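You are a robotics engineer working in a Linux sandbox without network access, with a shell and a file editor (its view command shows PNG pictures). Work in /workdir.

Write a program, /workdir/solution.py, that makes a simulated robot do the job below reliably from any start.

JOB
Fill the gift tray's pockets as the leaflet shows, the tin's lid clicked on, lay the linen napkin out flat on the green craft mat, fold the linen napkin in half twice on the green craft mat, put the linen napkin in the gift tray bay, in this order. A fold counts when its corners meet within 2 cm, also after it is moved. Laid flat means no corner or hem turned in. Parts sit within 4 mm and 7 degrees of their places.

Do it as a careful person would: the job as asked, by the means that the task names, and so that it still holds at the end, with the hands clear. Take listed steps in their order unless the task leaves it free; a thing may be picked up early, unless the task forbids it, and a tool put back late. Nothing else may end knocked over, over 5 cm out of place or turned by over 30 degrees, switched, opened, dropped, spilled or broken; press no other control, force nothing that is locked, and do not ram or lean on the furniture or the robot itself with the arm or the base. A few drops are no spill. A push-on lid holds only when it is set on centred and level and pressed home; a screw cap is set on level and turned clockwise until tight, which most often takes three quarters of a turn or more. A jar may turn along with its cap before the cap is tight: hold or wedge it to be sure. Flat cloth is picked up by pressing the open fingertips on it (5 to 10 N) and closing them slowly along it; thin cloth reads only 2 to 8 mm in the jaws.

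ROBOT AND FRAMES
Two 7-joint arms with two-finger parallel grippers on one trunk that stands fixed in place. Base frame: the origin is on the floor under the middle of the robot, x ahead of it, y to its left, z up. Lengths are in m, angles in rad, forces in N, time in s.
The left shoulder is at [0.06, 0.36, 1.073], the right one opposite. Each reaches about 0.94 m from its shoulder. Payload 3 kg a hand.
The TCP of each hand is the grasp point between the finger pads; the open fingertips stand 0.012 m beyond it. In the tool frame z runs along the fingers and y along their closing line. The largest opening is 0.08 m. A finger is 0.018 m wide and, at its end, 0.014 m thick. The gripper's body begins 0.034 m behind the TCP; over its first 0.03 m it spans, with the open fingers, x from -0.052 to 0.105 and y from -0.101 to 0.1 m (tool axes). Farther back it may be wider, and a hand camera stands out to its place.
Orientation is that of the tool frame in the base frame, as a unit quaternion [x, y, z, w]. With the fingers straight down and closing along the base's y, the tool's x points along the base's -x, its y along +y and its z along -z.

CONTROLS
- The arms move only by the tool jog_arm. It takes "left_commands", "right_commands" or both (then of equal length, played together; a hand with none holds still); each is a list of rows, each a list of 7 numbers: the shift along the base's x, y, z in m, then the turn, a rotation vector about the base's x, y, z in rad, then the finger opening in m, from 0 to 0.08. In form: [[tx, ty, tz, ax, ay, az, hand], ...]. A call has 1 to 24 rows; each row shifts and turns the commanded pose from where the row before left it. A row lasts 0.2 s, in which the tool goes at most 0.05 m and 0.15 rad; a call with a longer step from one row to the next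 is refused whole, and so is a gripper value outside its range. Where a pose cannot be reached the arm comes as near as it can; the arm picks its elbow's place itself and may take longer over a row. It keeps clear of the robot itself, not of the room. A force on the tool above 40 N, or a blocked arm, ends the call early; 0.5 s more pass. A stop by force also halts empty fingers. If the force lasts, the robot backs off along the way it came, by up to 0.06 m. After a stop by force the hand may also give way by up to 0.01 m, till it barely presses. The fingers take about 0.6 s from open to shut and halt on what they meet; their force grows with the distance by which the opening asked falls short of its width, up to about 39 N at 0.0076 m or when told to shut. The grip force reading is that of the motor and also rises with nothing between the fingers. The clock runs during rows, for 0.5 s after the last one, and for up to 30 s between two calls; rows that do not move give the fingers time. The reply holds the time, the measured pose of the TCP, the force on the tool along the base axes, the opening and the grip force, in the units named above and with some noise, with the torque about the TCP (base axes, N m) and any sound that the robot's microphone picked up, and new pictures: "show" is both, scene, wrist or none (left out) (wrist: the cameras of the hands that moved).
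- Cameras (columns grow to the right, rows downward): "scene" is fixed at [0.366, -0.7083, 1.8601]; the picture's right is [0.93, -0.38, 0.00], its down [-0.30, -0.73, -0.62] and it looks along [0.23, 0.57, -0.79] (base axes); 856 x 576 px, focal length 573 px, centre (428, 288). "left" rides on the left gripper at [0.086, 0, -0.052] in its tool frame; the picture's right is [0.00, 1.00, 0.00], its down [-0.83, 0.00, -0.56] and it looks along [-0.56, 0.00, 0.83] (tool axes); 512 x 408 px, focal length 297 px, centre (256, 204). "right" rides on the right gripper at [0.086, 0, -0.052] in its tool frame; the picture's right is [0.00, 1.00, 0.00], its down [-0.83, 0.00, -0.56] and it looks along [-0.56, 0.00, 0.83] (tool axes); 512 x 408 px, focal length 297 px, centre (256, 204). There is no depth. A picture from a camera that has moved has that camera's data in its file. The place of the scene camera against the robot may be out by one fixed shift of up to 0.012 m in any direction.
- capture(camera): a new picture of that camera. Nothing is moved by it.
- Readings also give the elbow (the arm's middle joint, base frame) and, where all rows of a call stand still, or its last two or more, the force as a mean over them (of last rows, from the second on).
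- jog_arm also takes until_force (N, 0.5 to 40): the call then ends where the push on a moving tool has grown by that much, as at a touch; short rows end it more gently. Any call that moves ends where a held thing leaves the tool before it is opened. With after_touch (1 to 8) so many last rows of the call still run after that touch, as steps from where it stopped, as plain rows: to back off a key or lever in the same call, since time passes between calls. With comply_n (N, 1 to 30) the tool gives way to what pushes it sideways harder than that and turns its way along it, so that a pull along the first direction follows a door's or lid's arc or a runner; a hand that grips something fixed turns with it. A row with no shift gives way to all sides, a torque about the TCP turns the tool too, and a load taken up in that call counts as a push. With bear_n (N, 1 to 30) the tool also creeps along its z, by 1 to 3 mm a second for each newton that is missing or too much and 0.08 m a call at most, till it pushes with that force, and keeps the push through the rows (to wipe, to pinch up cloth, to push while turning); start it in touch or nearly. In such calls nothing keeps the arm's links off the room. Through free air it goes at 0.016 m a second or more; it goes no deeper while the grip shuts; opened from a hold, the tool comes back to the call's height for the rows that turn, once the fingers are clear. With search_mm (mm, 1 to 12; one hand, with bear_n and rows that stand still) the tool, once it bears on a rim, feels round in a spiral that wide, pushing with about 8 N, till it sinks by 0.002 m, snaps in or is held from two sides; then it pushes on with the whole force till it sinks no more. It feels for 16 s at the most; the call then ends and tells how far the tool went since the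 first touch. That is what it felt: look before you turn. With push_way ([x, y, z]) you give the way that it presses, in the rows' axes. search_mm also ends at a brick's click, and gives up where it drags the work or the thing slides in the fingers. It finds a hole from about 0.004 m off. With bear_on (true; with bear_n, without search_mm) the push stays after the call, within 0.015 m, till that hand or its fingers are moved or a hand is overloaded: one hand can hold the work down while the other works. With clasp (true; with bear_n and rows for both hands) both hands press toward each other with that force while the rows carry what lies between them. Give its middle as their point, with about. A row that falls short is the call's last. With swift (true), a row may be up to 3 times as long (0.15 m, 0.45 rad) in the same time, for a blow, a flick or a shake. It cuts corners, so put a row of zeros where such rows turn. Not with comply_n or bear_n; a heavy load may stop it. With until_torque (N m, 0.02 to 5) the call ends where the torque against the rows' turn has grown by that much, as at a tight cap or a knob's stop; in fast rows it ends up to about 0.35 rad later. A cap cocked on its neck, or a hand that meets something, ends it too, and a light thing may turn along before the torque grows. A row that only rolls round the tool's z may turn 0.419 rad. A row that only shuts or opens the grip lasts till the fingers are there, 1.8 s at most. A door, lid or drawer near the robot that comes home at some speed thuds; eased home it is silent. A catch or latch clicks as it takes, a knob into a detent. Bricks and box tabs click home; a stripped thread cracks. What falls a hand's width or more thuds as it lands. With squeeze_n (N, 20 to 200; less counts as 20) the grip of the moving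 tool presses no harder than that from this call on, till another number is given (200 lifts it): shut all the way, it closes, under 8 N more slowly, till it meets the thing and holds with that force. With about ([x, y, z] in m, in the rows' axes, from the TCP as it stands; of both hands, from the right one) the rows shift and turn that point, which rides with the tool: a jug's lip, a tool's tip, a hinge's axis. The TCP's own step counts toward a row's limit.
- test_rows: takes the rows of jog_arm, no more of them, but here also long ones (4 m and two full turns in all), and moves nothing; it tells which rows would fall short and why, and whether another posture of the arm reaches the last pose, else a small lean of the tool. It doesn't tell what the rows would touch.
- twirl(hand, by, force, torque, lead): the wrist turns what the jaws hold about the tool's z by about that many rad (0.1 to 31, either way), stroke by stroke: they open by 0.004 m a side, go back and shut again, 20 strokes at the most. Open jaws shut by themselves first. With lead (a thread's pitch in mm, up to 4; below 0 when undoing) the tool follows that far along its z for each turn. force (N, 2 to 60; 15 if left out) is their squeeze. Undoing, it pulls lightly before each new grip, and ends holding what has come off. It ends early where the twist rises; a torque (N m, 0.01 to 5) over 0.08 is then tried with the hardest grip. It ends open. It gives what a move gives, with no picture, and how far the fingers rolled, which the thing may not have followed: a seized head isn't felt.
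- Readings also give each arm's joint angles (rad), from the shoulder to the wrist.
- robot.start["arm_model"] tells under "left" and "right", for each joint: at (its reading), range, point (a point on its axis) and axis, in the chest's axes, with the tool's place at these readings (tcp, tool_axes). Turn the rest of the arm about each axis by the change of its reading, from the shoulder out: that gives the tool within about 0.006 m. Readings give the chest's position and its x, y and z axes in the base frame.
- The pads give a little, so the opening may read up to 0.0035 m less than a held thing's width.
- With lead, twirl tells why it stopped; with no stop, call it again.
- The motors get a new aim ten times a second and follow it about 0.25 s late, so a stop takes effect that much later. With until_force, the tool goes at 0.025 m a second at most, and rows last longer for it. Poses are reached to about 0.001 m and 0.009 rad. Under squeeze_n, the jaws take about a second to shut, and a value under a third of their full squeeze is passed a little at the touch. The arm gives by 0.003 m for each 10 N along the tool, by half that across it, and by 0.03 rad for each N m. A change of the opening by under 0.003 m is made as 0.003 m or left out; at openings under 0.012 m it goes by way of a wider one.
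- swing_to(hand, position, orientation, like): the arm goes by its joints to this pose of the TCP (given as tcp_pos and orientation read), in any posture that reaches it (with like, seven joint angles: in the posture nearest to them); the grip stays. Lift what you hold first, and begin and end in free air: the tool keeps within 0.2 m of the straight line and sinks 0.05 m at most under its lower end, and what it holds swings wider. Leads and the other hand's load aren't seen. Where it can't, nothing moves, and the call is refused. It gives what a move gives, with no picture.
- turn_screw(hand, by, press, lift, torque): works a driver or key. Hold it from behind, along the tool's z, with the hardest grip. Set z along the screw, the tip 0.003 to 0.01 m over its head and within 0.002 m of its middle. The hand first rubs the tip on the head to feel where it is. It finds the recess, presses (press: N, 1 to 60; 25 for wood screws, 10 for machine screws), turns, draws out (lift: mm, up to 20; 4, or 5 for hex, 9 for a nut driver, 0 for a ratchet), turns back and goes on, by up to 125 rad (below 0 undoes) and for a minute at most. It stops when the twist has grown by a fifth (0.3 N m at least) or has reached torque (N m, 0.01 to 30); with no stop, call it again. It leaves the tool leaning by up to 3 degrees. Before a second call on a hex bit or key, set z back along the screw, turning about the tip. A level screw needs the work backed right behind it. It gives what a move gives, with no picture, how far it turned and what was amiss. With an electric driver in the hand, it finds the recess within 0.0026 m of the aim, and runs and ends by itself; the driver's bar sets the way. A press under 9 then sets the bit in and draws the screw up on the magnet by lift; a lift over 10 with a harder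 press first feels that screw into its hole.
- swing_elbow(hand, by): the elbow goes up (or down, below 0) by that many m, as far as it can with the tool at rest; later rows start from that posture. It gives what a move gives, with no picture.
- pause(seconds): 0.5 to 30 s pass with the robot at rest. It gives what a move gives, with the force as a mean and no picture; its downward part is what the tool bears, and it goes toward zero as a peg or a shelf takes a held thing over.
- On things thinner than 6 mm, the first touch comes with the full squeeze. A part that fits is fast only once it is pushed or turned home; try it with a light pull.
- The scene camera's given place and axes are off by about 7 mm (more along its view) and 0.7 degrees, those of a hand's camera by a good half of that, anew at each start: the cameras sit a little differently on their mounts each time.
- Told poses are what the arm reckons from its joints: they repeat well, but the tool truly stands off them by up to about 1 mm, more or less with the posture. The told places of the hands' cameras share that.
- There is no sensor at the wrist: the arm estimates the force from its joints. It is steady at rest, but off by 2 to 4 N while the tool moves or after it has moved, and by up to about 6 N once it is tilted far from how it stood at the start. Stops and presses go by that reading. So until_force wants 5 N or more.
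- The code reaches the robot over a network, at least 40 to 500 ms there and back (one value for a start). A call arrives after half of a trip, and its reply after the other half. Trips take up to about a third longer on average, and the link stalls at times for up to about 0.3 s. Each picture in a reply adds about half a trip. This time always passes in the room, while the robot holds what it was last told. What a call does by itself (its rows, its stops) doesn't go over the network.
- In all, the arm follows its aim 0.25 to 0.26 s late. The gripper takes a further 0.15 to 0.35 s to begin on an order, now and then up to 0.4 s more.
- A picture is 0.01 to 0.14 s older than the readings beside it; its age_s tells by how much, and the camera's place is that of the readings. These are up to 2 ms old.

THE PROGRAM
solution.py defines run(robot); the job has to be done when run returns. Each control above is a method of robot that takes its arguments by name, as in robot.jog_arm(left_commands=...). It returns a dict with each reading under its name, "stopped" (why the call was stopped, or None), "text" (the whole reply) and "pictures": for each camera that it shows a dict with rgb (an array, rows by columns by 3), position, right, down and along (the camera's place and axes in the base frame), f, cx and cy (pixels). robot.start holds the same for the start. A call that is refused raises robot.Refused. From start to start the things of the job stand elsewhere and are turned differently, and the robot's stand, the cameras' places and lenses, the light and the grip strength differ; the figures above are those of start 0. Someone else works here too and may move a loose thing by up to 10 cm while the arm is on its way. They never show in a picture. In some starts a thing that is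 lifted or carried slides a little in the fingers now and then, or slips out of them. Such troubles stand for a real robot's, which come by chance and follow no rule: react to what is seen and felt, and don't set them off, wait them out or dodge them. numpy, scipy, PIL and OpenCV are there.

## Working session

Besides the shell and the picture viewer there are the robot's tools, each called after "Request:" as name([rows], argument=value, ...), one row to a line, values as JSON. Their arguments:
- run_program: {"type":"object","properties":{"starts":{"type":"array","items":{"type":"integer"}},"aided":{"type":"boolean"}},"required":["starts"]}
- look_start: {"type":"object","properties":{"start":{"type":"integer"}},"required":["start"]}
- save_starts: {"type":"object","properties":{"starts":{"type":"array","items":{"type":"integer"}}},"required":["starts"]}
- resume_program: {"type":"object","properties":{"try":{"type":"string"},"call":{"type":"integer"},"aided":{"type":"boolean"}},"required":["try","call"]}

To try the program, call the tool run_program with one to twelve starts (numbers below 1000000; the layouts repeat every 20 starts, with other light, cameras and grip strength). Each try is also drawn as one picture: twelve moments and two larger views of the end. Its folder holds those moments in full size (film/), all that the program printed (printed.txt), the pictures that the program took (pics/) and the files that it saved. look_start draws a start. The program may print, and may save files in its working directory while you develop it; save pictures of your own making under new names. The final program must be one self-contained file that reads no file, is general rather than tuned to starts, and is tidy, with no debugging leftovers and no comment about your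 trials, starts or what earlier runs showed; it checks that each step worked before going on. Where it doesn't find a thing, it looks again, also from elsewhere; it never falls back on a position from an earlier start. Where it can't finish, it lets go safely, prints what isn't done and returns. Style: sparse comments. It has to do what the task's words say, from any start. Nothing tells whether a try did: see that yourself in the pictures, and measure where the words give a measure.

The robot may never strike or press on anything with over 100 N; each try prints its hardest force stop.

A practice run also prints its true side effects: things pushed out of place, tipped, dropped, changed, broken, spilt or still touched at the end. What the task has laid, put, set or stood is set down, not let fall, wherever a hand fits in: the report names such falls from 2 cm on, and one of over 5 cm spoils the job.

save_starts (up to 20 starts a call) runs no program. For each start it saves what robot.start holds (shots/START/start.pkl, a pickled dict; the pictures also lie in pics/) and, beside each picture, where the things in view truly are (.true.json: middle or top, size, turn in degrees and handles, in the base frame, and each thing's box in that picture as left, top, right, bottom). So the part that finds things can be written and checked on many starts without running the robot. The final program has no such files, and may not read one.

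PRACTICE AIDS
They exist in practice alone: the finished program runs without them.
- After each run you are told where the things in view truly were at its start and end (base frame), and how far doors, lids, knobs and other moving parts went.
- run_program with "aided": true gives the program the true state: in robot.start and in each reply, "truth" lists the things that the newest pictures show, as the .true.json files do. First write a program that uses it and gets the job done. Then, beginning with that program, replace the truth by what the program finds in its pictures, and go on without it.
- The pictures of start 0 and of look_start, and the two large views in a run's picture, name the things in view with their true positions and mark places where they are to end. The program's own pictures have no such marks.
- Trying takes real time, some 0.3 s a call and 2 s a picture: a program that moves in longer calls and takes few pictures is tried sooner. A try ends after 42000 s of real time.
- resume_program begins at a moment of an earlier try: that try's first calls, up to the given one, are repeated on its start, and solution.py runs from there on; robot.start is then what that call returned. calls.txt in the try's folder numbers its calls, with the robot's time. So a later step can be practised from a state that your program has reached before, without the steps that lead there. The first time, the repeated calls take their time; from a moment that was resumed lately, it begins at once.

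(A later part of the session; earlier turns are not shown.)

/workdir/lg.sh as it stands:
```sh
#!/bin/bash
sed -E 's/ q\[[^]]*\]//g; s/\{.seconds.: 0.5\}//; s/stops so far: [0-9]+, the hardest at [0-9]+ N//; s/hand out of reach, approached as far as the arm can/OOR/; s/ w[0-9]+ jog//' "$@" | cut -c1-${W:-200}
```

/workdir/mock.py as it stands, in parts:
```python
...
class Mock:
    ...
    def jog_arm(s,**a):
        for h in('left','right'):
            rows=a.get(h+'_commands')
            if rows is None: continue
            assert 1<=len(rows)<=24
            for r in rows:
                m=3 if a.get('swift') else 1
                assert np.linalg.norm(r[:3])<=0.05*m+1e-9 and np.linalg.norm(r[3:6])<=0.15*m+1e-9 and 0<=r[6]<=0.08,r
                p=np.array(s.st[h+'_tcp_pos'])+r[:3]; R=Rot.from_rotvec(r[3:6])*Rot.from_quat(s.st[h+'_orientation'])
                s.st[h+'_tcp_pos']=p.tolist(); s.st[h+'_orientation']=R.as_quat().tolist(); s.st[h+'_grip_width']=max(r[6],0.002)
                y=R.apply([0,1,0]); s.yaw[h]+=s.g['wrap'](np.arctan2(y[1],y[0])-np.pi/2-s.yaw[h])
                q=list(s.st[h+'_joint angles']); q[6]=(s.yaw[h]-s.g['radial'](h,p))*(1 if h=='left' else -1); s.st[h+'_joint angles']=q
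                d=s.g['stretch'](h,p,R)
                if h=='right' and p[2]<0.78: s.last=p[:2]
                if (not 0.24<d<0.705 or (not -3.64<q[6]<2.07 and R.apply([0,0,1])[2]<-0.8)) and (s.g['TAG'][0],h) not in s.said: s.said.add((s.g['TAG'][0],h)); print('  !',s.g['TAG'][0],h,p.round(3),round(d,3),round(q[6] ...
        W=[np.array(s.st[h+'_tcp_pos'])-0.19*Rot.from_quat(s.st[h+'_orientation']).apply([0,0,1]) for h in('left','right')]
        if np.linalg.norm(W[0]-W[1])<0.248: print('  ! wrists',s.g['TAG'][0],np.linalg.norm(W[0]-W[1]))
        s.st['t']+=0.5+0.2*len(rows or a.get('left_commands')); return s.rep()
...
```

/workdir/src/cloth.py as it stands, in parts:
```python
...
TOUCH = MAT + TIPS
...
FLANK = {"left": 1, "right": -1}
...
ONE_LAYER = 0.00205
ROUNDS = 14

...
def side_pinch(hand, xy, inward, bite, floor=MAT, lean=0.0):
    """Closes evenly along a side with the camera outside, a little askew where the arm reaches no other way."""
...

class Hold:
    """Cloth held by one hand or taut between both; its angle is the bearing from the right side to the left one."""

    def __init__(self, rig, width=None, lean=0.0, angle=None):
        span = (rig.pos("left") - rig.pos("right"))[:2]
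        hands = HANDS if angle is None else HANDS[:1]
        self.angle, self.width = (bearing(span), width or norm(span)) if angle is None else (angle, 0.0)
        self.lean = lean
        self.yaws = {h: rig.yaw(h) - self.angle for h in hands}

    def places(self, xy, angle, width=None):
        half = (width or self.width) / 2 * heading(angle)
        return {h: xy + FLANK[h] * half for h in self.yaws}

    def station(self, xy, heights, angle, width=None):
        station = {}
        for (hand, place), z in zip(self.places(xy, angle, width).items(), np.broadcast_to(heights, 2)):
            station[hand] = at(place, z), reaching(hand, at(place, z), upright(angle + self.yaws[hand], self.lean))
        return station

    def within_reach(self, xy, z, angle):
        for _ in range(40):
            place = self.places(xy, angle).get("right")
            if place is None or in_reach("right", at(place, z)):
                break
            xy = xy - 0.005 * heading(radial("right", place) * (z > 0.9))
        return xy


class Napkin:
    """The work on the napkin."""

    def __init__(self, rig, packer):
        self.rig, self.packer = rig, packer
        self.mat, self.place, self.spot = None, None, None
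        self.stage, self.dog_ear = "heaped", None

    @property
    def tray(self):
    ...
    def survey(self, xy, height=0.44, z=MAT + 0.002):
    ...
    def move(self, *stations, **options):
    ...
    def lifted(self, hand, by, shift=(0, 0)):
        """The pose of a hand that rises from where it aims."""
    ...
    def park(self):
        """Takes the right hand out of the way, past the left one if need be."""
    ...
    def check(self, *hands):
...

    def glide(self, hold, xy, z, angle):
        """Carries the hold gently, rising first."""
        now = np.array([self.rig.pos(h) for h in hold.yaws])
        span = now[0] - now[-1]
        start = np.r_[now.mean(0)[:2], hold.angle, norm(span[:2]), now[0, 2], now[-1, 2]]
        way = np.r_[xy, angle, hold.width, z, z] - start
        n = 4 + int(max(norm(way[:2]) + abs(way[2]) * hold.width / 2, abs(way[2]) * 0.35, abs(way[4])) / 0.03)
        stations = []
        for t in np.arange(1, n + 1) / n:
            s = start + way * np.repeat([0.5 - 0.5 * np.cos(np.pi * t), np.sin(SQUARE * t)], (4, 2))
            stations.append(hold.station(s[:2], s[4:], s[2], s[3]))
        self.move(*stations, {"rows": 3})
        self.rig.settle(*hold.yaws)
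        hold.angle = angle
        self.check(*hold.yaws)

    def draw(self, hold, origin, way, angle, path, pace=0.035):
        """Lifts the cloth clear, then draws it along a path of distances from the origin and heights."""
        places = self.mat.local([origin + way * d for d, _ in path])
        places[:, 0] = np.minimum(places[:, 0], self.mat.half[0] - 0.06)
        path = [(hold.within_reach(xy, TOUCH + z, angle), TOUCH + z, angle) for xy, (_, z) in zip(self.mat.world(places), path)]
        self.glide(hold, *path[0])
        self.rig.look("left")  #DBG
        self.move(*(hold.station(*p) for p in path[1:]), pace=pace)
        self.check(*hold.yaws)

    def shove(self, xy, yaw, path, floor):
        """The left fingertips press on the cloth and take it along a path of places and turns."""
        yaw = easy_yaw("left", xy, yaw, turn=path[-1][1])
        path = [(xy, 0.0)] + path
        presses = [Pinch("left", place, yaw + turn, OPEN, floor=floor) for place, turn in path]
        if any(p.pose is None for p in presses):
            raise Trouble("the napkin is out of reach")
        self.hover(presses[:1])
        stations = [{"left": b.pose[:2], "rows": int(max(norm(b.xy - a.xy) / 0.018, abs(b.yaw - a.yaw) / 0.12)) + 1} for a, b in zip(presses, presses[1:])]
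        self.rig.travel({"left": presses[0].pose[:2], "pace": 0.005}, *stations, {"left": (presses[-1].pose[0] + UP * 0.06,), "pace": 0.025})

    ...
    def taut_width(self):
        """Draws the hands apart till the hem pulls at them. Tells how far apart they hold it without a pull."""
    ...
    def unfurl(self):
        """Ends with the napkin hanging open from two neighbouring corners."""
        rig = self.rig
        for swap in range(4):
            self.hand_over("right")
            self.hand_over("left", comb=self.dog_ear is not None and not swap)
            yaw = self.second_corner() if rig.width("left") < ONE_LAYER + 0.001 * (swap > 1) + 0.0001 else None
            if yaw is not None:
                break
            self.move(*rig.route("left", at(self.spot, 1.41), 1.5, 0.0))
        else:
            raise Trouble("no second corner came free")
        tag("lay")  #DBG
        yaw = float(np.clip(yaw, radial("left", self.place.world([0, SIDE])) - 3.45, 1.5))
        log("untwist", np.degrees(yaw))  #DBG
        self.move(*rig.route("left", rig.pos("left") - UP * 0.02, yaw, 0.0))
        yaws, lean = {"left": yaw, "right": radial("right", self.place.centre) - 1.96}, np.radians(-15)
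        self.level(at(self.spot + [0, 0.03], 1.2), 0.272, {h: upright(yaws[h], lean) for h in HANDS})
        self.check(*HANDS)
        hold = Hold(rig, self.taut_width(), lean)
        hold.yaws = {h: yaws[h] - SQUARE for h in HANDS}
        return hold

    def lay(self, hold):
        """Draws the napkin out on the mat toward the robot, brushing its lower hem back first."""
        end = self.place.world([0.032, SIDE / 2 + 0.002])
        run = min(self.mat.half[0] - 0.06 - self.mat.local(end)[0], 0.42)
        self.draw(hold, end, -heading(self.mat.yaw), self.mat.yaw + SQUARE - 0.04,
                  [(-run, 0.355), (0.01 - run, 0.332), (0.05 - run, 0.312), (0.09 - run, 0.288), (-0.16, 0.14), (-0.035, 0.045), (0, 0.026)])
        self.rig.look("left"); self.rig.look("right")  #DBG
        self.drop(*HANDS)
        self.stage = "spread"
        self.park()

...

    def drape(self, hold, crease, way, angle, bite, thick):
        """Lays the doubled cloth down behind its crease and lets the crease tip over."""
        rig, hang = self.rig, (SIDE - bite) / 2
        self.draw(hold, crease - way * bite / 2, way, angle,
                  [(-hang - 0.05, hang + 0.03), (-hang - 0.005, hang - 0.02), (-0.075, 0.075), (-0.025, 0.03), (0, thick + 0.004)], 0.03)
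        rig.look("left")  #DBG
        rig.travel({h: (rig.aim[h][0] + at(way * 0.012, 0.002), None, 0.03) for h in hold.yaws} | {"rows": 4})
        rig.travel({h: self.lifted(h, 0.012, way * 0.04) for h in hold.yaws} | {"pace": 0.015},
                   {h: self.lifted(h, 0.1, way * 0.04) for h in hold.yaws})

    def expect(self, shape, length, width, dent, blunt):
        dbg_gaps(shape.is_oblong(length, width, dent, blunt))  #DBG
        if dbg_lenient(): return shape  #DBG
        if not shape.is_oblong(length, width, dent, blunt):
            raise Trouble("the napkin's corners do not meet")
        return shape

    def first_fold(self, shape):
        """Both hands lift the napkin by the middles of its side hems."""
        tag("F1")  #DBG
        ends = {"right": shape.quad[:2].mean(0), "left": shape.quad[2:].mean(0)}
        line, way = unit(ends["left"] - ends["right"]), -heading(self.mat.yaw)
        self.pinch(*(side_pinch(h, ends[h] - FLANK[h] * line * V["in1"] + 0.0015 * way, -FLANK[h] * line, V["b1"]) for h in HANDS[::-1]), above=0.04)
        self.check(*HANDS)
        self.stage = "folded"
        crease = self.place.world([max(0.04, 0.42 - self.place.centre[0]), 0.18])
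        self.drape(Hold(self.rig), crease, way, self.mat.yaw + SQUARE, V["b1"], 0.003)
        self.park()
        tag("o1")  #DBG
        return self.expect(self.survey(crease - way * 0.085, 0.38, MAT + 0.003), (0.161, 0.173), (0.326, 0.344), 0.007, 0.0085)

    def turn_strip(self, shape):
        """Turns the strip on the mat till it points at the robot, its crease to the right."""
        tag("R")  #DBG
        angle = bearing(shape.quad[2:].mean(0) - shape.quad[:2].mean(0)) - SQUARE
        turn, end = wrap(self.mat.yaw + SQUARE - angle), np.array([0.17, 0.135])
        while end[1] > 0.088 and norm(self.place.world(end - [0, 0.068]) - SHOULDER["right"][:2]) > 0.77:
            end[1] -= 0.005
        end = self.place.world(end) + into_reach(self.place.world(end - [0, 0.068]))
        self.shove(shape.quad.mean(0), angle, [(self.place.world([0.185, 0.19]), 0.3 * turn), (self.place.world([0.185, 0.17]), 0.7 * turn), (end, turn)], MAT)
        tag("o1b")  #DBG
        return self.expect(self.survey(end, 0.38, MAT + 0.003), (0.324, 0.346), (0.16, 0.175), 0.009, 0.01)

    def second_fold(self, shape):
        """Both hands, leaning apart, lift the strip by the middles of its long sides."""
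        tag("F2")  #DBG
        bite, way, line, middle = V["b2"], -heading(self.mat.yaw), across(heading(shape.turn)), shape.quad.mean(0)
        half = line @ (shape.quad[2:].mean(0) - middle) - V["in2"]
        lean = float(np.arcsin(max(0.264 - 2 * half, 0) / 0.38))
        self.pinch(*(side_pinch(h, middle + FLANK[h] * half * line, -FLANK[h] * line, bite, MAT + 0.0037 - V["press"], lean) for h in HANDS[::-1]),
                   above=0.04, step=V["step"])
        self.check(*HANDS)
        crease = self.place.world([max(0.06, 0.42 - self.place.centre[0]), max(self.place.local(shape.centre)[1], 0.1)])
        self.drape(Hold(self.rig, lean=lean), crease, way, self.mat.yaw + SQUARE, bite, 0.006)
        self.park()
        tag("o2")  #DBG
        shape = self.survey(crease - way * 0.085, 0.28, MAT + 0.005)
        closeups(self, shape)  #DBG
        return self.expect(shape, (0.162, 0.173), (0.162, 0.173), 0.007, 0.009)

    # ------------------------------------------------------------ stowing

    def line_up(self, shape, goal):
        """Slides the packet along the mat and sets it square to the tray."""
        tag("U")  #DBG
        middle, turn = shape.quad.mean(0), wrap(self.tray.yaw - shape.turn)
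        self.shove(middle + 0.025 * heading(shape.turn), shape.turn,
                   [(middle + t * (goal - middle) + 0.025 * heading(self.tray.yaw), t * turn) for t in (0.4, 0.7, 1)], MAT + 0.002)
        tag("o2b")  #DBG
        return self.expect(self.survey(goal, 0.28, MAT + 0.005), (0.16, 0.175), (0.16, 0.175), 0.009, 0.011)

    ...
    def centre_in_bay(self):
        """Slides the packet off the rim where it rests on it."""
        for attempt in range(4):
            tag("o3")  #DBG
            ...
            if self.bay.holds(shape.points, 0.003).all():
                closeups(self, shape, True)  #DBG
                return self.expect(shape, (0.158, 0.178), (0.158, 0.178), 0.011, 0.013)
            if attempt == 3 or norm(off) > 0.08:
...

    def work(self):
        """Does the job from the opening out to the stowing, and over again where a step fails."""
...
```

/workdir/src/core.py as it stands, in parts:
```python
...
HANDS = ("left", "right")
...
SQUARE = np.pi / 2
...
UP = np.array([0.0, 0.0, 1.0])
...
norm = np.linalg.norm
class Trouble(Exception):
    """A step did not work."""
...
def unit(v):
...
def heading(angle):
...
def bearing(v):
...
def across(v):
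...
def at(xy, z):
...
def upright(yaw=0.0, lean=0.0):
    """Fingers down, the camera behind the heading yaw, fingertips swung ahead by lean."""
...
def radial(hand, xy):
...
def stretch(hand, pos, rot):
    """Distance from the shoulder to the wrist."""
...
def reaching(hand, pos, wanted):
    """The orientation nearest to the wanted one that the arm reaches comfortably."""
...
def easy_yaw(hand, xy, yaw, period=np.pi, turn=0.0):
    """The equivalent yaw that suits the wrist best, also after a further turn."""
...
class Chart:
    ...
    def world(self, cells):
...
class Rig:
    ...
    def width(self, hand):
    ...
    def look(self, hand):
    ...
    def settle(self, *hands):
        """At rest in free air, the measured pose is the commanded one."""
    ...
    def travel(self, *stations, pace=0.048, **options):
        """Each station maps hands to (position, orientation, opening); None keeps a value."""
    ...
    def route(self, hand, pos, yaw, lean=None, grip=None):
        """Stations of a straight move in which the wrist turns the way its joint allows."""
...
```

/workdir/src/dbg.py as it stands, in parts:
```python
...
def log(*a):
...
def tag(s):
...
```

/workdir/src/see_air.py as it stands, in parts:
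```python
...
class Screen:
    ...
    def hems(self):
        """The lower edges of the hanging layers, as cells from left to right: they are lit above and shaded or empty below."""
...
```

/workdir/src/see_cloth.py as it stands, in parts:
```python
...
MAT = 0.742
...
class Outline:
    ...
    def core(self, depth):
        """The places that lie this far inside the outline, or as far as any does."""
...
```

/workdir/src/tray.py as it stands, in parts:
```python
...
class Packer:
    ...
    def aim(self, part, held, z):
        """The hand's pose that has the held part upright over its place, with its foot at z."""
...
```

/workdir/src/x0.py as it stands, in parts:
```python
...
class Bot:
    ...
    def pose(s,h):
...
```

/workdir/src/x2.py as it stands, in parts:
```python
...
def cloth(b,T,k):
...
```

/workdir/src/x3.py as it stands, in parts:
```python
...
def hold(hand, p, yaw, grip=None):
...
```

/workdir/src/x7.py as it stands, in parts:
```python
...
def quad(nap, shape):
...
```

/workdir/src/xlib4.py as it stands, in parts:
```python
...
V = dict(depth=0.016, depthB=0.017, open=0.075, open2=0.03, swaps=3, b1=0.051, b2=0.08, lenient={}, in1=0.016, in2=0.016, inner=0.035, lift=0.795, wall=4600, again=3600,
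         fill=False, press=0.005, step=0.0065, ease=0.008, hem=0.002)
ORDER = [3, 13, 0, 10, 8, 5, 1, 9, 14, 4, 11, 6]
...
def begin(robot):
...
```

```bash
cd /workdir; cp src/cloth.py src/cloth_v9.py; python3 - <<'EOF'
import re
s=open('src/cloth.py').read()
old=s[s.index('class Hold:'):s.index('class Napkin:')]
new='''class Hold:
    """Cloth held taut between both hands. Its angle is the bearing from the right hand to the left one, its height the left hand's."""

    def __init__(self, rig, width=None, leans=(0.0, 0.0), rise=0.0):
        span = (rig.pos("left") - rig.pos("right"))[:2]
        self.angle, self.width, self.rise = bearing(span), width or norm(span), rise
        self.leans, self.yaws = dict(zip(HANDS, leans)), {h: rig.yaw(h) - self.angle for h in HANDS}

    def station(self, xy, z, angle, roll=0.0, width=None):
        station = {}
        for hand in HANDS:
            pos = at(xy + FLANK[hand] * (width or self.width) / 2 * heading(angle), z + self.rise * (hand == "right"))
            rot = Rot.from_rotvec(at(-roll * heading(angle), 0)) * upright(angle + self.yaws[hand], self.leans[hand])
            station[hand] = pos, reaching(hand, pos, rot)
        return station

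    def within_reach(self, xy, z, angle, roll):
        for _ in range(40):
            pos, rot = self.station(xy, z, angle, roll)["right"]
            if stretch("right", pos, rot) <= 0.692:
                break
            xy = xy - 0.005 * heading(radial("right", pos) * (z > 0.9))
        return xy


'''
s=s.replace(old,new)
old=s[s.index('    def glide('):s.index('    def shove(')]
new='''    def glide(self, hold, xy, z, angle):
        """Carries the hold gently, rising first."""
        left, right = map(self.rig.pos, HANDS)
        start = np.r_[(left + right)[:2] / 2, hold.angle, norm((left - right)[:2]), left[2]]
        way = np.r_[xy, angle, hold.width, z] - start
        n = 4 + int(max(norm(way[:2]) + abs(way[2]) * hold.width / 2, abs(way[2]) * 0.35, abs(way[4])) / 0.03)
        stations = []
        for t in np.arange(1, n + 1) / n:
            s = start + way * np.repeat([0.5 - 0.5 * np.cos(np.pi * t), np.sin(SQUARE * t)], (4, 1))
            stations.append(hold.station(s[:2], s[4], s[2], width=s[3]))
        self.move(*stations, {"rows": 3})
        self.rig.settle(*HANDS)
        self.check(*HANDS)

    def draw(self, hold, end, angle, path, pace=0.035, roll=0.0):
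        """Lifts the cloth clear, then draws it toward the robot through distances from the end and heights, the fingertips trailing by roll."""
        steps = []
        for i, (distance, height) in enumerate(path):
            local, trail = self.mat.local(end) + [distance, 0], roll * min(i / 2, 1)
            xy = self.mat.world([min(local[0], self.mat.half[0] - 0.06), local[1]])
            steps.append((hold.within_reach(xy, TOUCH + height, angle, trail), TOUCH + height, angle, trail))
        log("DRAW", [np.round(self.place.local(s[0]), 3).tolist() for s in steps])  #DBG
        self.glide(hold, *steps[0][:3])
        self.rig.look("left")  #DBG
        self.move(*(hold.station(*step) for step in steps[1:]), pace=pace)
        self.check(*HANDS)

'''
s=s.replace(old,new)
s=s.replace('hold = Hold(rig, self.taut_width(), lean)','hold = Hold(rig, self.taut_width(), (lean, lean))')
s=s.replace('''        self.draw(hold, end, -heading(self.mat.yaw), self.mat.yaw + SQUARE - 0.04,
                  [(-run, 0.355), (0.01 - run, 0.332), (0.05 - run, 0.312), (0.09 - run, 0.288), (-0.16, 0.14), (-0.035, 0.045), (0, 0.026)])''',
'''        self.draw(hold, end, self.mat.yaw + SQUARE - 0.04,
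                  [(run, 0.355), (run - 0.01, 0.332), (run - 0.05, 0.312), (run - 0.09, 0.288), (0.16, 0.14), (0.035, 0.045), (0, 0.026)])''')
old=s[s.index('    def drape('):s.index('    def expect(')]
new='''    def drape(self, hold, end, path, roll=0.0):
        """Lays the doubled cloth down behind the hands and lets its crease tip over."""
        rig, way = self.rig, -heading(self.mat.yaw)
        self.draw(hold, end, self.mat.yaw + SQUARE, path, 0.03, roll)
        rig.look("left")  #DBG
        rig.travel({h: (rig.aim[h][0] + at(way * 0.012, 0.002), None, 0.03) for h in HANDS} | {"rows": 4})
        rig.travel({h: self.lifted(h, 0.012, way * 0.04) for h in HANDS} | {"pace": 0.015}, {h: self.lifted(h, 0.1, way * 0.04) for h in HANDS})
        self.park()

'''
s=s.replace(old,new)
old=s[s.index('    def first_fold('):s.index('    def turn_strip(')]
new='''    def first_fold(self, shape):
        """Both hands lift the napkin by the middles of its side hems."""
        tag("F1")  #DBG
        ends = {"right": shape.quad[:2].mean(0), "left": shape.quad[2:].mean(0)}
        line, bias = unit(ends["left"] - ends["right"]), V["bias"]
        self.pinch(*(side_pinch(h, ends[h] - FLANK[h] * line * INSET - bias[h] * across(line), -FLANK[h] * line, BITE) for h in HANDS), above=0.04)
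        self.check(*HANDS)
        self.stage = "folded"
        end = self.place.world([max(0.065, 0.445 - self.place.centre[0]), 0.18])
        self.drape(Hold(self.rig), end, [(0.192, 0.172), (0.147, 0.122), (0.075, 0.075), (0.025, 0.03), (0, 0.007)])
        tag("o1")  #DBG
        return self.expect(self.survey(end + [0.06, 0], 0.38, MAT + 0.003), (0.161, 0.173), (0.326, 0.344), 0.0058, 0.0085)

'''
s=s.replace(old,new)
old=s[s.index('    def second_fold('):s.index('    # ------------------------------------------------------------ stowing')]
new='''    def arch(self, shape):
        """The right hand lifts the strip by its crease, so that both layers stand as one arch, whose open side the left hand takes."""
        rig, line = self.rig, across(heading(shape.turn))
        pinch = side_pinch("right", shape.quad[:2].mean(0) + INSET * line + V["along"] * heading(shape.turn), line, BITE, MAT - 0.0013, np.radians(22))
        yaw, goal = easy_yaw("left", shape.centre, bearing(-line), 2 * np.pi), at(pinch.xy + 0.136 * line, MAT + 0.042)
        log("ARCH skew", np.degrees(pinch.yaw - bearing(line)), pinch.pose and np.degrees(pinch.pose[2]), self.place.local(pinch.xy))  #DBG
        self.move(*rig.route("left", goal + at(0.072 * line, 0.048), yaw, np.radians(36), 0.075))
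        self.pinch(pinch, above=0.04)
        self.check("right")
        top = pinch.pose[0] + at(0.0195 * line, 0.089)
        self.move({"right": (top, reaching("right", top, upright(pinch.yaw, np.radians(8))))}, pace=0.015)
        self.move({"left": (goal + at(0.04 * line, 0.01),)}, {"left": (goal,), "pace": 0.015})
        rig.look("left")  #DBG
        self.move(*({"left": (None, None, opening)} for opening in (*np.linspace(0.065, 0.013, 6), 0, 0, 0, 0)), squeeze_n=200)
        rig.look("left"); print("w%d/%d" % (rig.width("left") * 1e4, rig.width("right") * 1e4), end=" ")  #DBG
        self.check(*HANDS)
        if rig.width("left") < 0.0027:
            raise Trouble("the left hand holds only one layer")
        return {"left": yaw, "right": pinch.yaw}

    def second_fold(self, shape):
        """Swings the arch level about the right hand and drapes it."""
        tag("F2")  #DBG
        rig, yaws = self.rig, self.arch(shape)
        leans, pivot, span = np.radians([16.4, 27.6]), rig.pos("right"), rig.pos("left") - rig.pos("right")
        swing = Rot.from_rotvec(at(heading(shape.turn) * np.radians(19.6), 0))
        places = pivot + UP * 0.02 + swing.apply(span - 0.002 * unit(span)), pivot + UP * 0.02
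        self.move({h: (pos, reaching(h, pos, upright(yaws[h], lean))) for h, pos, lean in zip(HANDS, places, leans)} | {"rows": 5}, {"rows": 2})
        end = self.place.world([max(0.045, 0.46 - self.place.centre[0]), max(self.place.local(shape.centre)[1], 0.1)])
        self.drape(Hold(rig, leans=leans, rise=places[1][2] - places[0][2]), end,
                   [(0.22, 0.175), (0.19, 0.14), (0.1, 0.08), (0.04, 0.045), (0, 0.028)], np.radians(25))
        tag("o2")  #DBG
        shape = self.survey(end + [0.065, 0], 0.28, MAT + 0.005)
        return self.expect(shape, (0.161, 0.176), (0.161, 0.176), 0.0075, 0.009)

'''
s=s.replace(old,new)
s=s.replace('ROUNDS = 14','BITE = 0.051\nINSET = 0.016\nROUNDS = 6')
s=s.replace("(0.16, 0.175), (0.16, 0.175), 0.009, 0.011)","(0.16, 0.178), (0.16, 0.178), 0.009, 0.011)").replace("(0.158, 0.178), (0.158, 0.178), 0.011, 0.013)","(0.157, 0.183), (0.157, 0.183), 0.011, 0.014)")
open('src/cloth.py','w').write(s)
EOF
grep -n "in_reach\|\.yaws\|\.lean\b" src/cloth.py src/core.py src/tray.py
cat > b.sh <<'EOF'
#!/bin/bash
cd /workdir/src; cat core.py see_cloth.py see_air.py see_tray.py tray.py cloth.py dbg.py xlib4.py xres.py $1.py > ../solution.py; python3 -m py_compile ../solution.py
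EOF
python3 - <<'EOF'
s=open('/workdir/src/xlib4.py').read()
s=s.replace("fill=False, press","bias=dict(left=0.003, right=-0.001), along=0.0, fill=False, press")
open('/workdir/src/xlib4.py','w').write(s)
EOF
cat > src/x28.py <<'EOF'
@guarded
def run(robot):
    V.update(fill=True, lenient=dict(o1=20, o2=30, o3=40), wall=4500, again=0); log(V)
    begin(robot).work()
EOF
./b.sh x28; for k in 3 0 10 13 8 11 1 6; do python3 mock.py $k | tr '\n' ' '; echo; grep -h -E "ARCH|DRAW" mockdir/log.txt | cut -c1-200; done
```

```text
src/cloth.py:62:        self.leans, self.yaws = dict(zip(HANDS, leans)), {h: rig.yaw(h) - self.angle for h in HANDS}
src/cloth.py:68:            rot = Rot.from_rotvec(at(-roll * heading(angle), 0)) * upright(angle + self.yaws[hand], self.leans[hand])
src/cloth.py:72:    def within_reach(self, xy, z, angle, roll):
src/cloth.py:249:            steps.append((hold.within_reach(xy, TOUCH + height, angle, trail), TOUCH + height, angle, trail))
src/cloth.py:434:        hold.yaws = {h: yaws[h] - SQUARE for h in HANDS}
src/core.py:87:def in_reach(hand, pos):
start 3 filled | .b20=100 =100 =100 =100 o1:139+ w20/20 !F2 s only one layer; | .b20=100 =100 =100 =100 o1:139+ w20/20 !F2 s only one layer; | .b20=100 =100 =100 =100 o1:139+ w20/20 !F2 s only one layer; | .b20=100 =100 =100 =100 o1:139+ w20/20 !F2 s only one layer; | .b20=100 =100 =100 =100 o1:139+ w20/20 !F2 s only one layer; | .b20=100 =100 =100 =100 o1:139+ w20/20 !F2 s only one layer; END F2 the left hand holds only one layer  t 1245 
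DRAW [[0.35, 0.089], [0.348, 0.094], [0.333, 0.111], [0.317, 0.13], [0.192, 0.169], [0.067, 0.169], [0.032, 0.169]]
DRAW [[0.247, 0.169], [0.212, 0.18], [0.14, 0.18], [0.09, 0.18], [0.065, 0.18]]
ARCH skew 0.0 22.0 [ 0.143  -0.0095]
DRAW [[0.35, 0.089], [0.348, 0.094], [0.333, 0.111], [0.317, 0.13], [0.192, 0.169], [0.067, 0.169], [0.032, 0.169]]
DRAW [[0.247, 0.169], [0.212, 0.18], [0.14, 0.18], [0.09, 0.18], [0.065, 0.18]]
ARCH skew 0.0 22.0 [ 0.143  -0.0095]
DRAW [[0.35, 0.089], [0.348, 0.094], [0.333, 0.111], [0.317, 0.13], [0.192, 0.169], [0.067, 0.169], [0.032, 0.169]]
DRAW [[0.247, 0.169], [0.212, 0.18], [0.14, 0.18], [0.09, 0.18], [0.065, 0.18]]
ARCH skew 0.0 22.0 [ 0.143  -0.0095]
DRAW [[0.35, 0.089], [0.348, 0.094], [0.333, 0.111], [0.317, 0.13], [0.192, 0.169], [0.067, 0.169], [0.032, 0.169]]
DRAW [[0.247, 0.169], [0.212, 0.18], [0.14, 0.18], [0.09, 0.18], [0.065, 0.18]]
ARCH skew 0.0 22.0 [ 0.143  -0.0095]
DRAW [[0.35, 0.089], [0.348, 0.094], [0.333, 0.111], [0.317, 0.13], [0.192, 0.169], [0.067, 0.169], [0.032, 0.169]]
DRAW [[0.247, 0.169], [0.212, 0.18], [0.14, 0.18], [0.09, 0.18], [0.065, 0.18]]
ARCH skew 0.0 22.0 [ 0.143  -0.0095]
DRAW [[0.35, 0.089], [0.348, 0.094], [0.333, 0.111], [0.317, 0.13], [0.192, 0.169], [0.067, 0.169], [0.032, 0.169]]
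DRAW [[0.247, 0.169], [0.212, 0.18], [0.14, 0.18], [0.09, 0.18], [0.065, 0.18]]
ARCH skew 0.0 22.0 [ 0.143  -0.0095]
start 0 filled | .b20=100 =100 o1:139+ w20/20 !F2 s only one layer; | .b20=100 o1:139+ w20/20 !F2 s only one layer; | .b20=100 o1:139+ w20/20 !F2 s only one layer; | .b20=100 o1:139+ w20/20 !F2 s only one layer; | .b20=100 o1:139+ w20/20 !F2 s only one layer; | .b20=100 o1:139+ w20/20 !F2 s only one layer; END F2 the left hand holds only one layer  t 1077 
DRAW [[0.414, 0.146], [0.408, 0.149], [0.398, 0.167], [0.362, 0.169], [0.192, 0.169], [0.067, 0.169], [0.032, 0.169]]
DRAW [[0.257, 0.18], [0.212, 0.18], [0.14, 0.18], [0.09, 0.18], [0.065, 0.18]]
ARCH skew 0.0 22.0 [0.1674 0.02  ]
DRAW [[0.414, 0.146], [0.408, 0.149], [0.398, 0.167], [0.362, 0.169], [0.192, 0.169], [0.067, 0.169], [0.032, 0.169]]
DRAW [[0.257, 0.18], [0.212, 0.18], [0.14, 0.18], [0.09, 0.18], [0.065, 0.18]]
ARCH skew 0.0 22.0 [0.1674 0.02  ]
DRAW [[0.414, 0.146], [0.408, 0.149], [0.398, 0.167], [0.362, 0.169], [0.192, 0.169], [0.067, 0.169], [0.032, 0.169]]
DRAW [[0.257, 0.18], [0.212, 0.18], [0.14, 0.18], [0.09, 0.18], [0.065, 0.18]]
ARCH skew 0.0 22.0 [0.1674 0.02  ]
DRAW [[0.414, 0.146], [0.408, 0.149], [0.398, 0.167], [0.362, 0.169], [0.192, 0.169], [0.067, 0.169], [0.032, 0.169]]
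DRAW [[0.257, 0.18], [0.212, 0.18], [0.14, 0.18], [0.09, 0.18], [0.065, 0.18]]
ARCH skew 0.0 22.0 [0.1674 0.02  ]
DRAW [[0.414, 0.146], [0.408, 0.149], [0.398, 0.167], [0.362, 0.169], [0.192, 0.169], [0.067, 0.169], [0.032, 0.169]]
DRAW [[0.257, 0.18], [0.212, 0.18], [0.14, 0.18], [0.09, 0.18], [0.065, 0.18]]
ARCH skew 0.0 22.0 [0.1674 0.02  ]
DRAW [[0.414, 0.146], [0.408, 0.149], [0.398, 0.167], [0.362, 0.169], [0.192, 0.169], [0.067, 0.169], [0.032, 0.169]]
DRAW [[0.257, 0.18], [0.212, 0.18], [0.14, 0.18], [0.09, 0.18], [0.065, 0.18]]
ARCH skew 0.0 22.0 [0.1674 0.02  ]
start 10 filled | .b20=100 =100 o1:139+ w20/20 !F2 s only one layer; | .b20=100 o1:139+ w20/20 !F2 s only one layer; | .b20=100 o1:139+ w20/20 !F2 s only one layer; | .b20=100 o1:139+ w20/20 !F2 s only one layer; | .b20=100 o1:139+ w20/20 !F2 s only one layer; | .b20=100 o1:139+ w20/20 !F2 s only one layer; END F2 the left hand holds only one layer  t 1070 
DRAW [[0.433, 0.153], [0.431, 0.16], [0.402, 0.169], [0.362, 0.169], [0.192, 0.169], [0.067, 0.169], [0.032, 0.169]]
DRAW [[0.304, 0.18], [0.259, 0.18], [0.187, 0.18], [0.137, 0.18], [0.112, 0.18]]
ARCH skew 0.0 22.0 [0.1672 0.0199]
DRAW [[0.433, 0.153], [0.431, 0.16], [0.402, 0.169], [0.362, 0.169], [0.192, 0.169], [0.067, 0.169], [0.032, 0.169]]
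DRAW [[0.304, 0.18], [0.259, 0.18], [0.187, 0.18], [0.137, 0.18], [0.112, 0.18]]
ARCH skew 0.0 22.0 [0.1672 0.0199]
DRAW [[0.433, 0.153], [0.431, 0.16], [0.402, 0.169], [0.362, 0.169], [0.192, 0.169], [0.067, 0.169], [0.032, 0.169]]
DRAW [[0.304, 0.18], [0.259, 0.18], [0.187, 0.18], [0.137, 0.18], [0.112, 0.18]]
ARCH skew 0.0 22.0 [0.1672 0.0199]
DRAW [[0.433, 0.153], [0.431, 0.16], [0.402, 0.169], [0.362, 0.169], [0.192, 0.169], [0.067, 0.169], [0.032, 0.169]]
DRAW [[0.304, 0.18], [0.259, 0.18], [0.187, 0.18], [0.137, 0.18], [0.112, 0.18]]
ARCH skew 0.0 22.0 [0.1672 0.0199]
DRAW [[0.433, 0.153], [0.431, 0.16], [0.402, 0.169], [0.362, 0.169], [0.192, 0.169], [0.067, 0.169], [0.032, 0.169]]
DRAW [[0.304, 0.18], [0.259, 0.18], [0.187, 0.18], [0.137, 0.18], [0.112, 0.18]]
ARCH skew 0.0 22.0 [0.1672 0.0199]
DRAW [[0.433, 0.153], [0.431, 0.16], [0.402, 0.169], [0.362, 0.169], [0.192, 0.169], [0.067, 0.169], [0.032, 0.169]]
DRAW [[0.304, 0.18], [0.259, 0.18], [0.187, 0.18], [0.137, 0.18], [0.112, 0.18]]
ARCH skew 0.0 22.0 [0.1672 0.0199]
start 13 filled | .b20=100 =100 o1:139+ w20/20 !F2 s only one layer; | .b20=100 o1:139+ w20/20 !F2 s only one layer; | .b20=100 o1:139+ w20/20 !F2 s only one layer; | .b20=100 o1:139+ w20/20 !F2 s only one layer; | .b20=100 o1:139+ w20/20 !F2 s only one layer; | .b20=100 o1:139+ w20/20 !F2 s only one layer; END F2 the left hand holds only one layer  t 1079 
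DRAW [[0.392, 0.156], [0.385, 0.159], [0.356, 0.169], [0.316, 0.169], [0.192, 0.169], [0.067, 0.169], [0.032, 0.169]]
DRAW [[0.305, 0.18], [0.26, 0.18], [0.188, 0.18], [0.138, 0.18], [0.113, 0.18]]
ARCH skew 0.0 22.0 [0.167  0.0197]
DRAW [[0.392, 0.156], [0.385, 0.159], [0.356, 0.169], [0.316, 0.169], [0.192, 0.169], [0.067, 0.169], [0.032, 0.169]]
DRAW [[0.305, 0.18], [0.26, 0.18], [0.188, 0.18], [0.138, 0.18], [0.113, 0.18]]
ARCH skew 0.0 22.0 [0.167  0.0197]
DRAW [[0.392, 0.156], [0.385, 0.159], [0.356, 0.169], [0.316, 0.169], [0.192, 0.169], [0.067, 0.169], [0.032, 0.169]]
DRAW [[0.305, 0.18], [0.26, 0.18], [0.188, 0.18], [0.138, 0.18], [0.113, 0.18]]
ARCH skew 0.0 22.0 [0.167  0.0197]
DRAW [[0.392, 0.156], [0.385, 0.159], [0.356, 0.169], [0.316, 0.169], [0.192, 0.169], [0.067, 0.169], [0.032, 0.169]]
DRAW [[0.305, 0.18], [0.26, 0.18], [0.188, 0.18], [0.138, 0.18], [0.113, 0.18]]
ARCH skew 0.0 22.0 [0.167  0.0197]
DRAW [[0.392, 0.156], [0.385, 0.159], [0.356, 0.169], [0.316, 0.169], [0.192, 0.169], [0.067, 0.169], [0.032, 0.169]]
DRAW [[0.305, 0.18], [0.26, 0.18], [0.188, 0.18], [0.138, 0.18], [0.113, 0.18]]
ARCH skew 0.0 22.0 [0.167  0.0197]
DRAW [[0.392, 0.156], [0.385, 0.159], [0.356, 0.169], [0.316, 0.169], [0.192, 0.169], [0.067, 0.169], [0.032, 0.169]]
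DRAW [[0.305, 0.18], [0.26, 0.18], [0.188, 0.18], [0.138, 0.18], [0.113, 0.18]]
ARCH skew 0.0 22.0 [0.167  0.0197]
start 8 filled | .b20=100 =100 o1:139+ w20/20 !F2 s only one layer; | .b20=100 o1:139+ w20/20 !F2 s only one layer; | .b20=100 o1:139+ w20/20 !F2 s only one layer; | .b20=100 o1:139+ w20/20 !F2 s only one layer; | .b20=100 o1:139+ w20/20 !F2 s only one layer; | .b20=100 o1:139+ w20/20 !F2 s only one layer; END F2 the left hand holds only one layer  t 1067 
DRAW [[0.43, 0.157], [0.429, 0.162], [0.402, 0.17], [0.362, 0.17], [0.192, 0.17], [0.067, 0.17], [0.032, 0.17]]
DRAW [[0.257, 0.18], [0.212, 0.18], [0.14, 0.18], [0.09, 0.18], [0.065, 0.18]]
ARCH skew 0.0 22.0 [0.1673 0.0201]
DRAW [[0.43, 0.157], [0.429, 0.162], [0.402, 0.17], [0.362, 0.17], [0.192, 0.17], [0.067, 0.17], [0.032, 0.17]]
DRAW [[0.257, 0.18], [0.212, 0.18], [0.14, 0.18], [0.09, 0.18], [0.065, 0.18]]
ARCH skew 0.0 22.0 [0.1673 0.0201]
DRAW [[0.43, 0.157], [0.429, 0.162], [0.402, 0.17], [0.362, 0.17], [0.192, 0.17], [0.067, 0.17], [0.032, 0.17]]
DRAW [[0.257, 0.18], [0.212, 0.18], [0.14, 0.18], [0.09, 0.18], [0.065, 0.18]]
ARCH skew 0.0 22.0 [0.1673 0.0201]
DRAW [[0.43, 0.157], [0.429, 0.162], [0.402, 0.17], [0.362, 0.17], [0.192, 0.17], [0.067, 0.17], [0.032, 0.17]]
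DRAW [[0.257, 0.18], [0.212, 0.18], [0.14, 0.18], [0.09, 0.18], [0.065, 0.18]]
ARCH skew 0.0 22.0 [0.1673 0.0201]
DRAW [[0.43, 0.157], [0.429, 0.162], [0.402, 0.17], [0.362, 0.17], [0.192, 0.17], [0.067, 0.17], [0.032, 0.17]]
DRAW [[0.257, 0.18], [0.212, 0.18], [0.14, 0.18], [0.09, 0.18], [0.065, 0.18]]
ARCH skew 0.0 22.0 [0.1673 0.0201]
DRAW [[0.43, 0.157], [0.429, 0.162], [0.402, 0.17], [0.362, 0.17], [0.192, 0.17], [0.067, 0.17], [0.032, 0.17]]
DRAW [[0.257, 0.18], [0.212, 0.18], [0.14, 0.18], [0.09, 0.18], [0.065, 0.18]]
ARCH skew 0.0 22.0 [0.1673 0.0201]
start 11 filled | .b20=100 =100 o1:139+ w20/20 !F2 s only one layer; | .b20=100 o1:139+ w20/20 !F2 s only one layer; | .b20=100 o1:139+ w20/20 !F2 s only one layer; | .b20=100 o1:139+ w20/20 !F2 s only one layer; | .b20=100 o1:139+ w20/20 !F2 s only one layer; | .b20=100 o1:139+ w20/20 !F2 s only one layer; END F2 the left hand holds only one layer  t 1077 
DRAW [[0.448, 0.167], [0.442, 0.169], [0.402, 0.169], [0.362, 0.169], [0.192, 0.169], [0.067, 0.169], [0.032, 0.169]]
DRAW [[0.257, 0.18], [0.212, 0.18], [0.14, 0.18], [0.09, 0.18], [0.065, 0.18]]
ARCH skew 0.0 22.0 [0.1673 0.0201]
DRAW [[0.448, 0.167], [0.442, 0.169], [0.402, 0.169], [0.362, 0.169], [0.192, 0.169], [0.067, 0.169], [0.032, 0.169]]
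DRAW [[0.257, 0.18], [0.212, 0.18], [0.14, 0.18], [0.09, 0.18], [0.065, 0.18]]
ARCH skew 0.0 22.0 [0.1673 0.0201]
DRAW [[0.448, 0.167], [0.442, 0.169], [0.402, 0.169], [0.362, 0.169], [0.192, 0.169], [0.067, 0.169], [0.032, 0.169]]
DRAW [[0.257, 0.18], [0.212, 0.18], [0.14, 0.18], [0.09, 0.18], [0.065, 0.18]]
ARCH skew 0.0 22.0 [0.1673 0.0201]
DRAW [[0.448, 0.167], [0.442, 0.169], [0.402, 0.169], [0.362, 0.169], [0.192, 0.169], [0.067, 0.169], [0.032, 0.169]]
DRAW [[0.257, 0.18], [0.212, 0.18], [0.14, 0.18], [0.09, 0.18], [0.065, 0.18]]
ARCH skew 0.0 22.0 [0.1673 0.0201]
DRAW [[0.448, 0.167], [0.442, 0.169], [0.402, 0.169], [0.362, 0.169], [0.192, 0.169], [0.067, 0.169], [0.032, 0.169]]
DRAW [[0.257, 0.18], [0.212, 0.18], [0.14, 0.18], [0.09, 0.18], [0.065, 0.18]]
ARCH skew 0.0 22.0 [0.1673 0.0201]
DRAW [[0.448, 0.167], [0.442, 0.169], [0.402, 0.169], [0.362, 0.169], [0.192, 0.169], [0.067, 0.169], [0.032, 0.169]]
DRAW [[0.257, 0.18], [0.212, 0.18], [0.14, 0.18], [0.09, 0.18], [0.065, 0.18]]
ARCH skew 0.0 22.0 [0.1673 0.0201]
start 1 filled | .b20=100 =100 o1:139+ w20/20 !F2 s only one layer; | .b20=100 o1:139+ w20/20 !F2 s only one layer; | .b20=100 o1:139+ w20/20 !F2 s only one layer; | .b20=100 o1:139+ w20/20 !F2 s only one layer; | .b20=100 o1:139+ w20/20 !F2 s only one layer; | .b20=100 o1:139+ w20/20 !F2 s only one layer; END F2 the left hand holds only one layer  t 1080 
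DRAW [[0.388, 0.17], [0.378, 0.17], [0.338, 0.17], [0.298, 0.17], [0.192, 0.17], [0.067, 0.17], [0.032, 0.17]]
DRAW [[0.287, 0.18], [0.242, 0.18], [0.17, 0.18], [0.12, 0.18], [0.095, 0.18]]
ARCH skew 0.0 22.0 [0.1671 0.0202]
DRAW [[0.388, 0.17], [0.378, 0.17], [0.338, 0.17], [0.298, 0.17], [0.192, 0.17], [0.067, 0.17], [0.032, 0.17]]
DRAW [[0.287, 0.18], [0.242, 0.18], [0.17, 0.18], [0.12, 0.18], [0.095, 0.18]]
ARCH skew 0.0 22.0 [0.1671 0.0202]
DRAW [[0.388, 0.17], [0.378, 0.17], [0.338, 0.17], [0.298, 0.17], [0.192, 0.17], [0.067, 0.17], [0.032, 0.17]]
DRAW [[0.287, 0.18], [0.242, 0.18], [0.17, 0.18], [0.12, 0.18], [0.095, 0.18]]
ARCH skew 0.0 22.0 [0.1671 0.0202]
DRAW [[0.388, 0.17], [0.378, 0.17], [0.338, 0.17], [0.298, 0.17], [0.192, 0.17], [0.067, 0.17], [0.032, 0.17]]
DRAW [[0.287, 0.18], [0.242, 0.18], [0.17, 0.18], [0.12, 0.18], [0.095, 0.18]]
ARCH skew 0.0 22.0 [0.1671 0.0202]
DRAW [[0.388, 0.17], [0.378, 0.17], [0.338, 0.17], [0.298, 0.17], [0.192, 0.17], [0.067, 0.17], [0.032, 0.17]]
DRAW [[0.287, 0.18], [0.242, 0.18], [0.17, 0.18], [0.12, 0.18], [0.095, 0.18]]
ARCH skew 0.0 22.0 [0.1671 0.0202]
DRAW [[0.388, 0.17], [0.378, 0.17], [0.338, 0.17], [0.298, 0.17], [0.192, 0.17], [0.067, 0.17], [0.032, 0.17]]
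DRAW [[0.287, 0.18], [0.242, 0.18], [0.17, 0.18], [0.12, 0.18], [0.095, 0.18]]
ARCH skew 0.0 22.0 [0.1671 0.0202]
start 6 filled | .b20=100 =100 o1:139+ w20/20 !F2 s only one layer; | .b20=100 o1:139+ w20/20 !F2 s only one layer; | .b20=100 o1:139+ w20/20 !F2 s only one layer; | .b20=100 o1:139+ w20/20 !F2 s only one layer; | .b20=100 o1:139+ w20/20 !F2 s only one layer; | .b20=100 o1:139+ w20/20 !F2 s only one layer; END F2 the left hand holds only one layer  t 1059 
DRAW [[0.388, 0.17], [0.378, 0.17], [0.338, 0.17], [0.298, 0.17], [0.192, 0.17], [0.067, 0.17], [0.032, 0.17]]
DRAW [[0.287, 0.18], [0.242, 0.18], [0.17, 0.18], [0.12, 0.18], [0.095, 0.18]]
ARCH skew 0.0 22.0 [0.1671 0.0202]
DRAW [[0.388, 0.17], [0.378, 0.17], [0.338, 0.17], [0.298, 0.17], [0.192, 0.17], [0.067, 0.17], [0.032, 0.17]]
DRAW [[0.287, 0.18], [0.242, 0.18], [0.17, 0.18], [0.12, 0.18], [0.095, 0.18]]
ARCH skew 0.0 22.0 [0.1671 0.0202]
DRAW [[0.388, 0.17], [0.378, 0.17], [0.338, 0.17], [0.298, 0.17], [0.192, 0.17], [0.067, 0.17], [0.032, 0.17]]
DRAW [[0.287, 0.18], [0.242, 0.18], [0.17, 0.18], [0.12, 0.18], [0.095, 0.18]]
ARCH skew 0.0 22.0 [0.1671 0.0202]
DRAW [[0.388, 0.17], [0.378, 0.17], [0.338, 0.17], [0.298, 0.17], [0.192, 0.17], [0.067, 0.17], [0.032, 0.17]]
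DRAW [[0.287, 0.18], [0.242, 0.18], [0.17, 0.18], [0.12, 0.18], [0.095, 0.18]]
ARCH skew 0.0 22.0 [0.1671 0.0202]
DRAW [[0.388, 0.17], [0.378, 0.17], [0.338, 0.17], [0.298, 0.17], [0.192, 0.17], [0.067, 0.17], [0.032, 0.17]]
DRAW [[0.287, 0.18], [0.242, 0.18], [0.17, 0.18], [0.12, 0.18], [0.095, 0.18]]
ARCH skew 0.0 22.0 [0.1671 0.0202]
DRAW [[0.388, 0.17], [0.378, 0.17], [0.338, 0.17], [0.298, 0.17], [0.192, 0.17], [0.067, 0.17], [0.032, 0.17]]
DRAW [[0.287, 0.18], [0.242, 0.18], [0.17, 0.18], [0.12, 0.18], [0.095, 0.18]]
ARCH skew 0.0 22.0 [0.1671 0.0202]
```

```bash
cd /workdir; sed -i "s/s.st\[h+'_grip_width'\]=max(r\[6\],0.002)/s.st[h+'_grip_width']=max(r[6],0.003 if s.g['TAG'][0]=='F2' else 0.002)/" mock.py; for k in 3 0 13 1 6; do python3 mock.py $k | tr '\n' ' '; echo; grep -h -E "DRAW" mockdir/log.txt | tail -1| cut -c1-200; done; grep -l "held thing left" runs/*/log.txt | tr '\n' ' '; for r in 031_start7 032_start7; do echo == $r; grep -B4 -A14 "held thing left" runs/$r/log.txt | bash lg.sh | grep -v " pic " | cut -c1-170 | head -40; done
```

```text
start 3 filled | .b20=100 =100 =100 =100 o1:139+ w30/30 o2:442+ C o3:442+ DONE@3  t 250 
DRAW [[0.251, 0.086], [0.23, 0.1], [0.145, 0.1], [0.085, 0.1], [0.045, 0.1]]
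start 0 filled | .b20=100 =100 o1:139+ w30/30 o2:442+ C o3:442+ DONE@3  t 233 
DRAW [[0.265, 0.1], [0.235, 0.1], [0.145, 0.1], [0.085, 0.1], [0.045, 0.1]]
start 13 filled | .b20=100 =100 o1:139+ w30/30 o2:442+ C o3:442+ DONE@2  t 233 
DRAW [[0.341, 0.093], [0.318, 0.1], [0.228, 0.1], [0.168, 0.1], [0.128, 0.1]]
start 1 filled | .b20=100 =100 o1:139+ w30/30   ! wrists F2 0.2433205457002174   ! F2 right [ 0.405 -0.146  0.941] 0.239 -0.6 o2:442+ C o3:442+ DONE@3  t 232 
DRAW [[0.33, 0.1], [0.3, 0.1], [0.21, 0.1], [0.15, 0.1], [0.11, 0.1]]
start 6 filled | .b20=100 =100 o1:139+ w30/30   ! F2 right [ 0.403 -0.228  0.97 ] 0.237 -0.48 o2:442+ C o3:442+ DONE@3  t 228 
DRAW [[0.33, 0.1], [0.3, 0.1], [0.21, 0.1], [0.15, 0.1], [0.11, 0.1]]
runs/005_start16/log.txt runs/005_start19/log.txt runs/010_start1/log.txt runs/010_start12/log.txt runs/010_start19/log.txt runs/010_start6/log.txt runs/012_start12/log.txt runs/012_start14/log.txt runs/012_start6/log.txt runs/012_start7/log.txt runs/031_start7/log.txt runs/032_start7/log.txt runs/035_start13/log.txt runs/035_start4/log.txt runs/038_start1/log.txt runs/043_start28/log.txt == 031_start7
refind tin 0.8333333333333334
near tin err [-0.9 -1.2  0. ] true [0.498, -0.309, 0.76] [0.74, 0.78] tilt 0 
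27 t53.1  R [0.4981, -0.3095, 0.7774] F[0.4, -0.9, 0.7] g0.074 0.1N
28 t55.4 {'squeeze_n': 200} R [0.498, -0.3095, 0.7773] F[0.5, -0.9, 0.7] g0.0511 32.9N
29 t57.0  R [0.4972, -0.3095, 0.8524] F[0.1, -0.2, 0.4] g0.0411 0.0N stopped in row 3 (right hand): the held thing left the tool; the commanded pose is now the measured o
TROUBLE a move ended early: stopped in row 3 (right hand): the held thing left the tool; the commanded pose is now the measured one
TROUBLE a move ended early: stopped in row 3 (right hand): the held thing left the tool; the commanded pose is now the measured one
== 032_start7
near tin err [-0.8 -1.   0. ] true [0.498, -0.309, 0.76] [0.74, 0.78] tilt 0 
27 t52.9  R [0.4979, -0.3094, 0.7781] F[0.4, -0.6, 0.6] g0.074 0.0N
28 t55.2 {'squeeze_n': 200} R [0.4978, -0.3094, 0.778] F[0.4, -0.5, 0.6] g0.0511 32.9N
29 t56.7  R [0.4974, -0.3096, 0.8527] F[1.0, -0.3, -1.0] g0.0511 32.9N
30 t59.5  R [0.463, -0.2513, 0.8529] F[-0.1, -1.0, 0.7] g0.0 17.1N stopped in row 9 (right hand): the held thing left the tool; the commanded pose is now the measured one
TROUBLE a move ended early: stopped in row 9 (right hand): the held thing left the tool; the commanded pose is now the measured one
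32 t61.8  R [0.463, -0.2514, 0.88] F[0.4, -1.0, -0.3] g0.03 0.1N
33 t63.8  R [0.463, -0.2514, 0.88] F[0.4, -1.0, -0.3] g0.0798 0.0N
34 t66.1  R [0.5585, -0.2517, 1.0167] F[-0.4, -0.8, -1.2] g0.0798 0.0N
36 t68.5  R [0.4677, -0.3813, 1.016] F[0.6, -1.2, -0.9] g0.0798 0.1N
stock lid err [ 0.1 -0.   0. ] true [0.347, -0.407, 0.746] [0.74, 0.752] tilt 0 
stock tin err [ 0.6 -0.3  0. ] true [0.473, -0.271, 0.76] [0.74, 0.78] tilt 0 
stock candle err [ 0.7 -0.   0. ] true [0.628, -0.358, 0.765] [0.74, 0.79] tilt 0 
stock matchbox err [-1.6  0.7  0. ] true [0.283, -0.301, 0.758] [0.74, 0.776] tilt 0 0.6
stock cup err [-0.1 -0.6  0. ] true [0.58, -0.196, 0.757] [0.74, 0.774] tilt 0 
stock vial err [-0.1  0.2  0. ] true [0.362, -0.294, 0.771] [0.74, 0.802] tilt 0 
leaflet [ 0.7076 -0.3819  0.74  ] clutter 140
```

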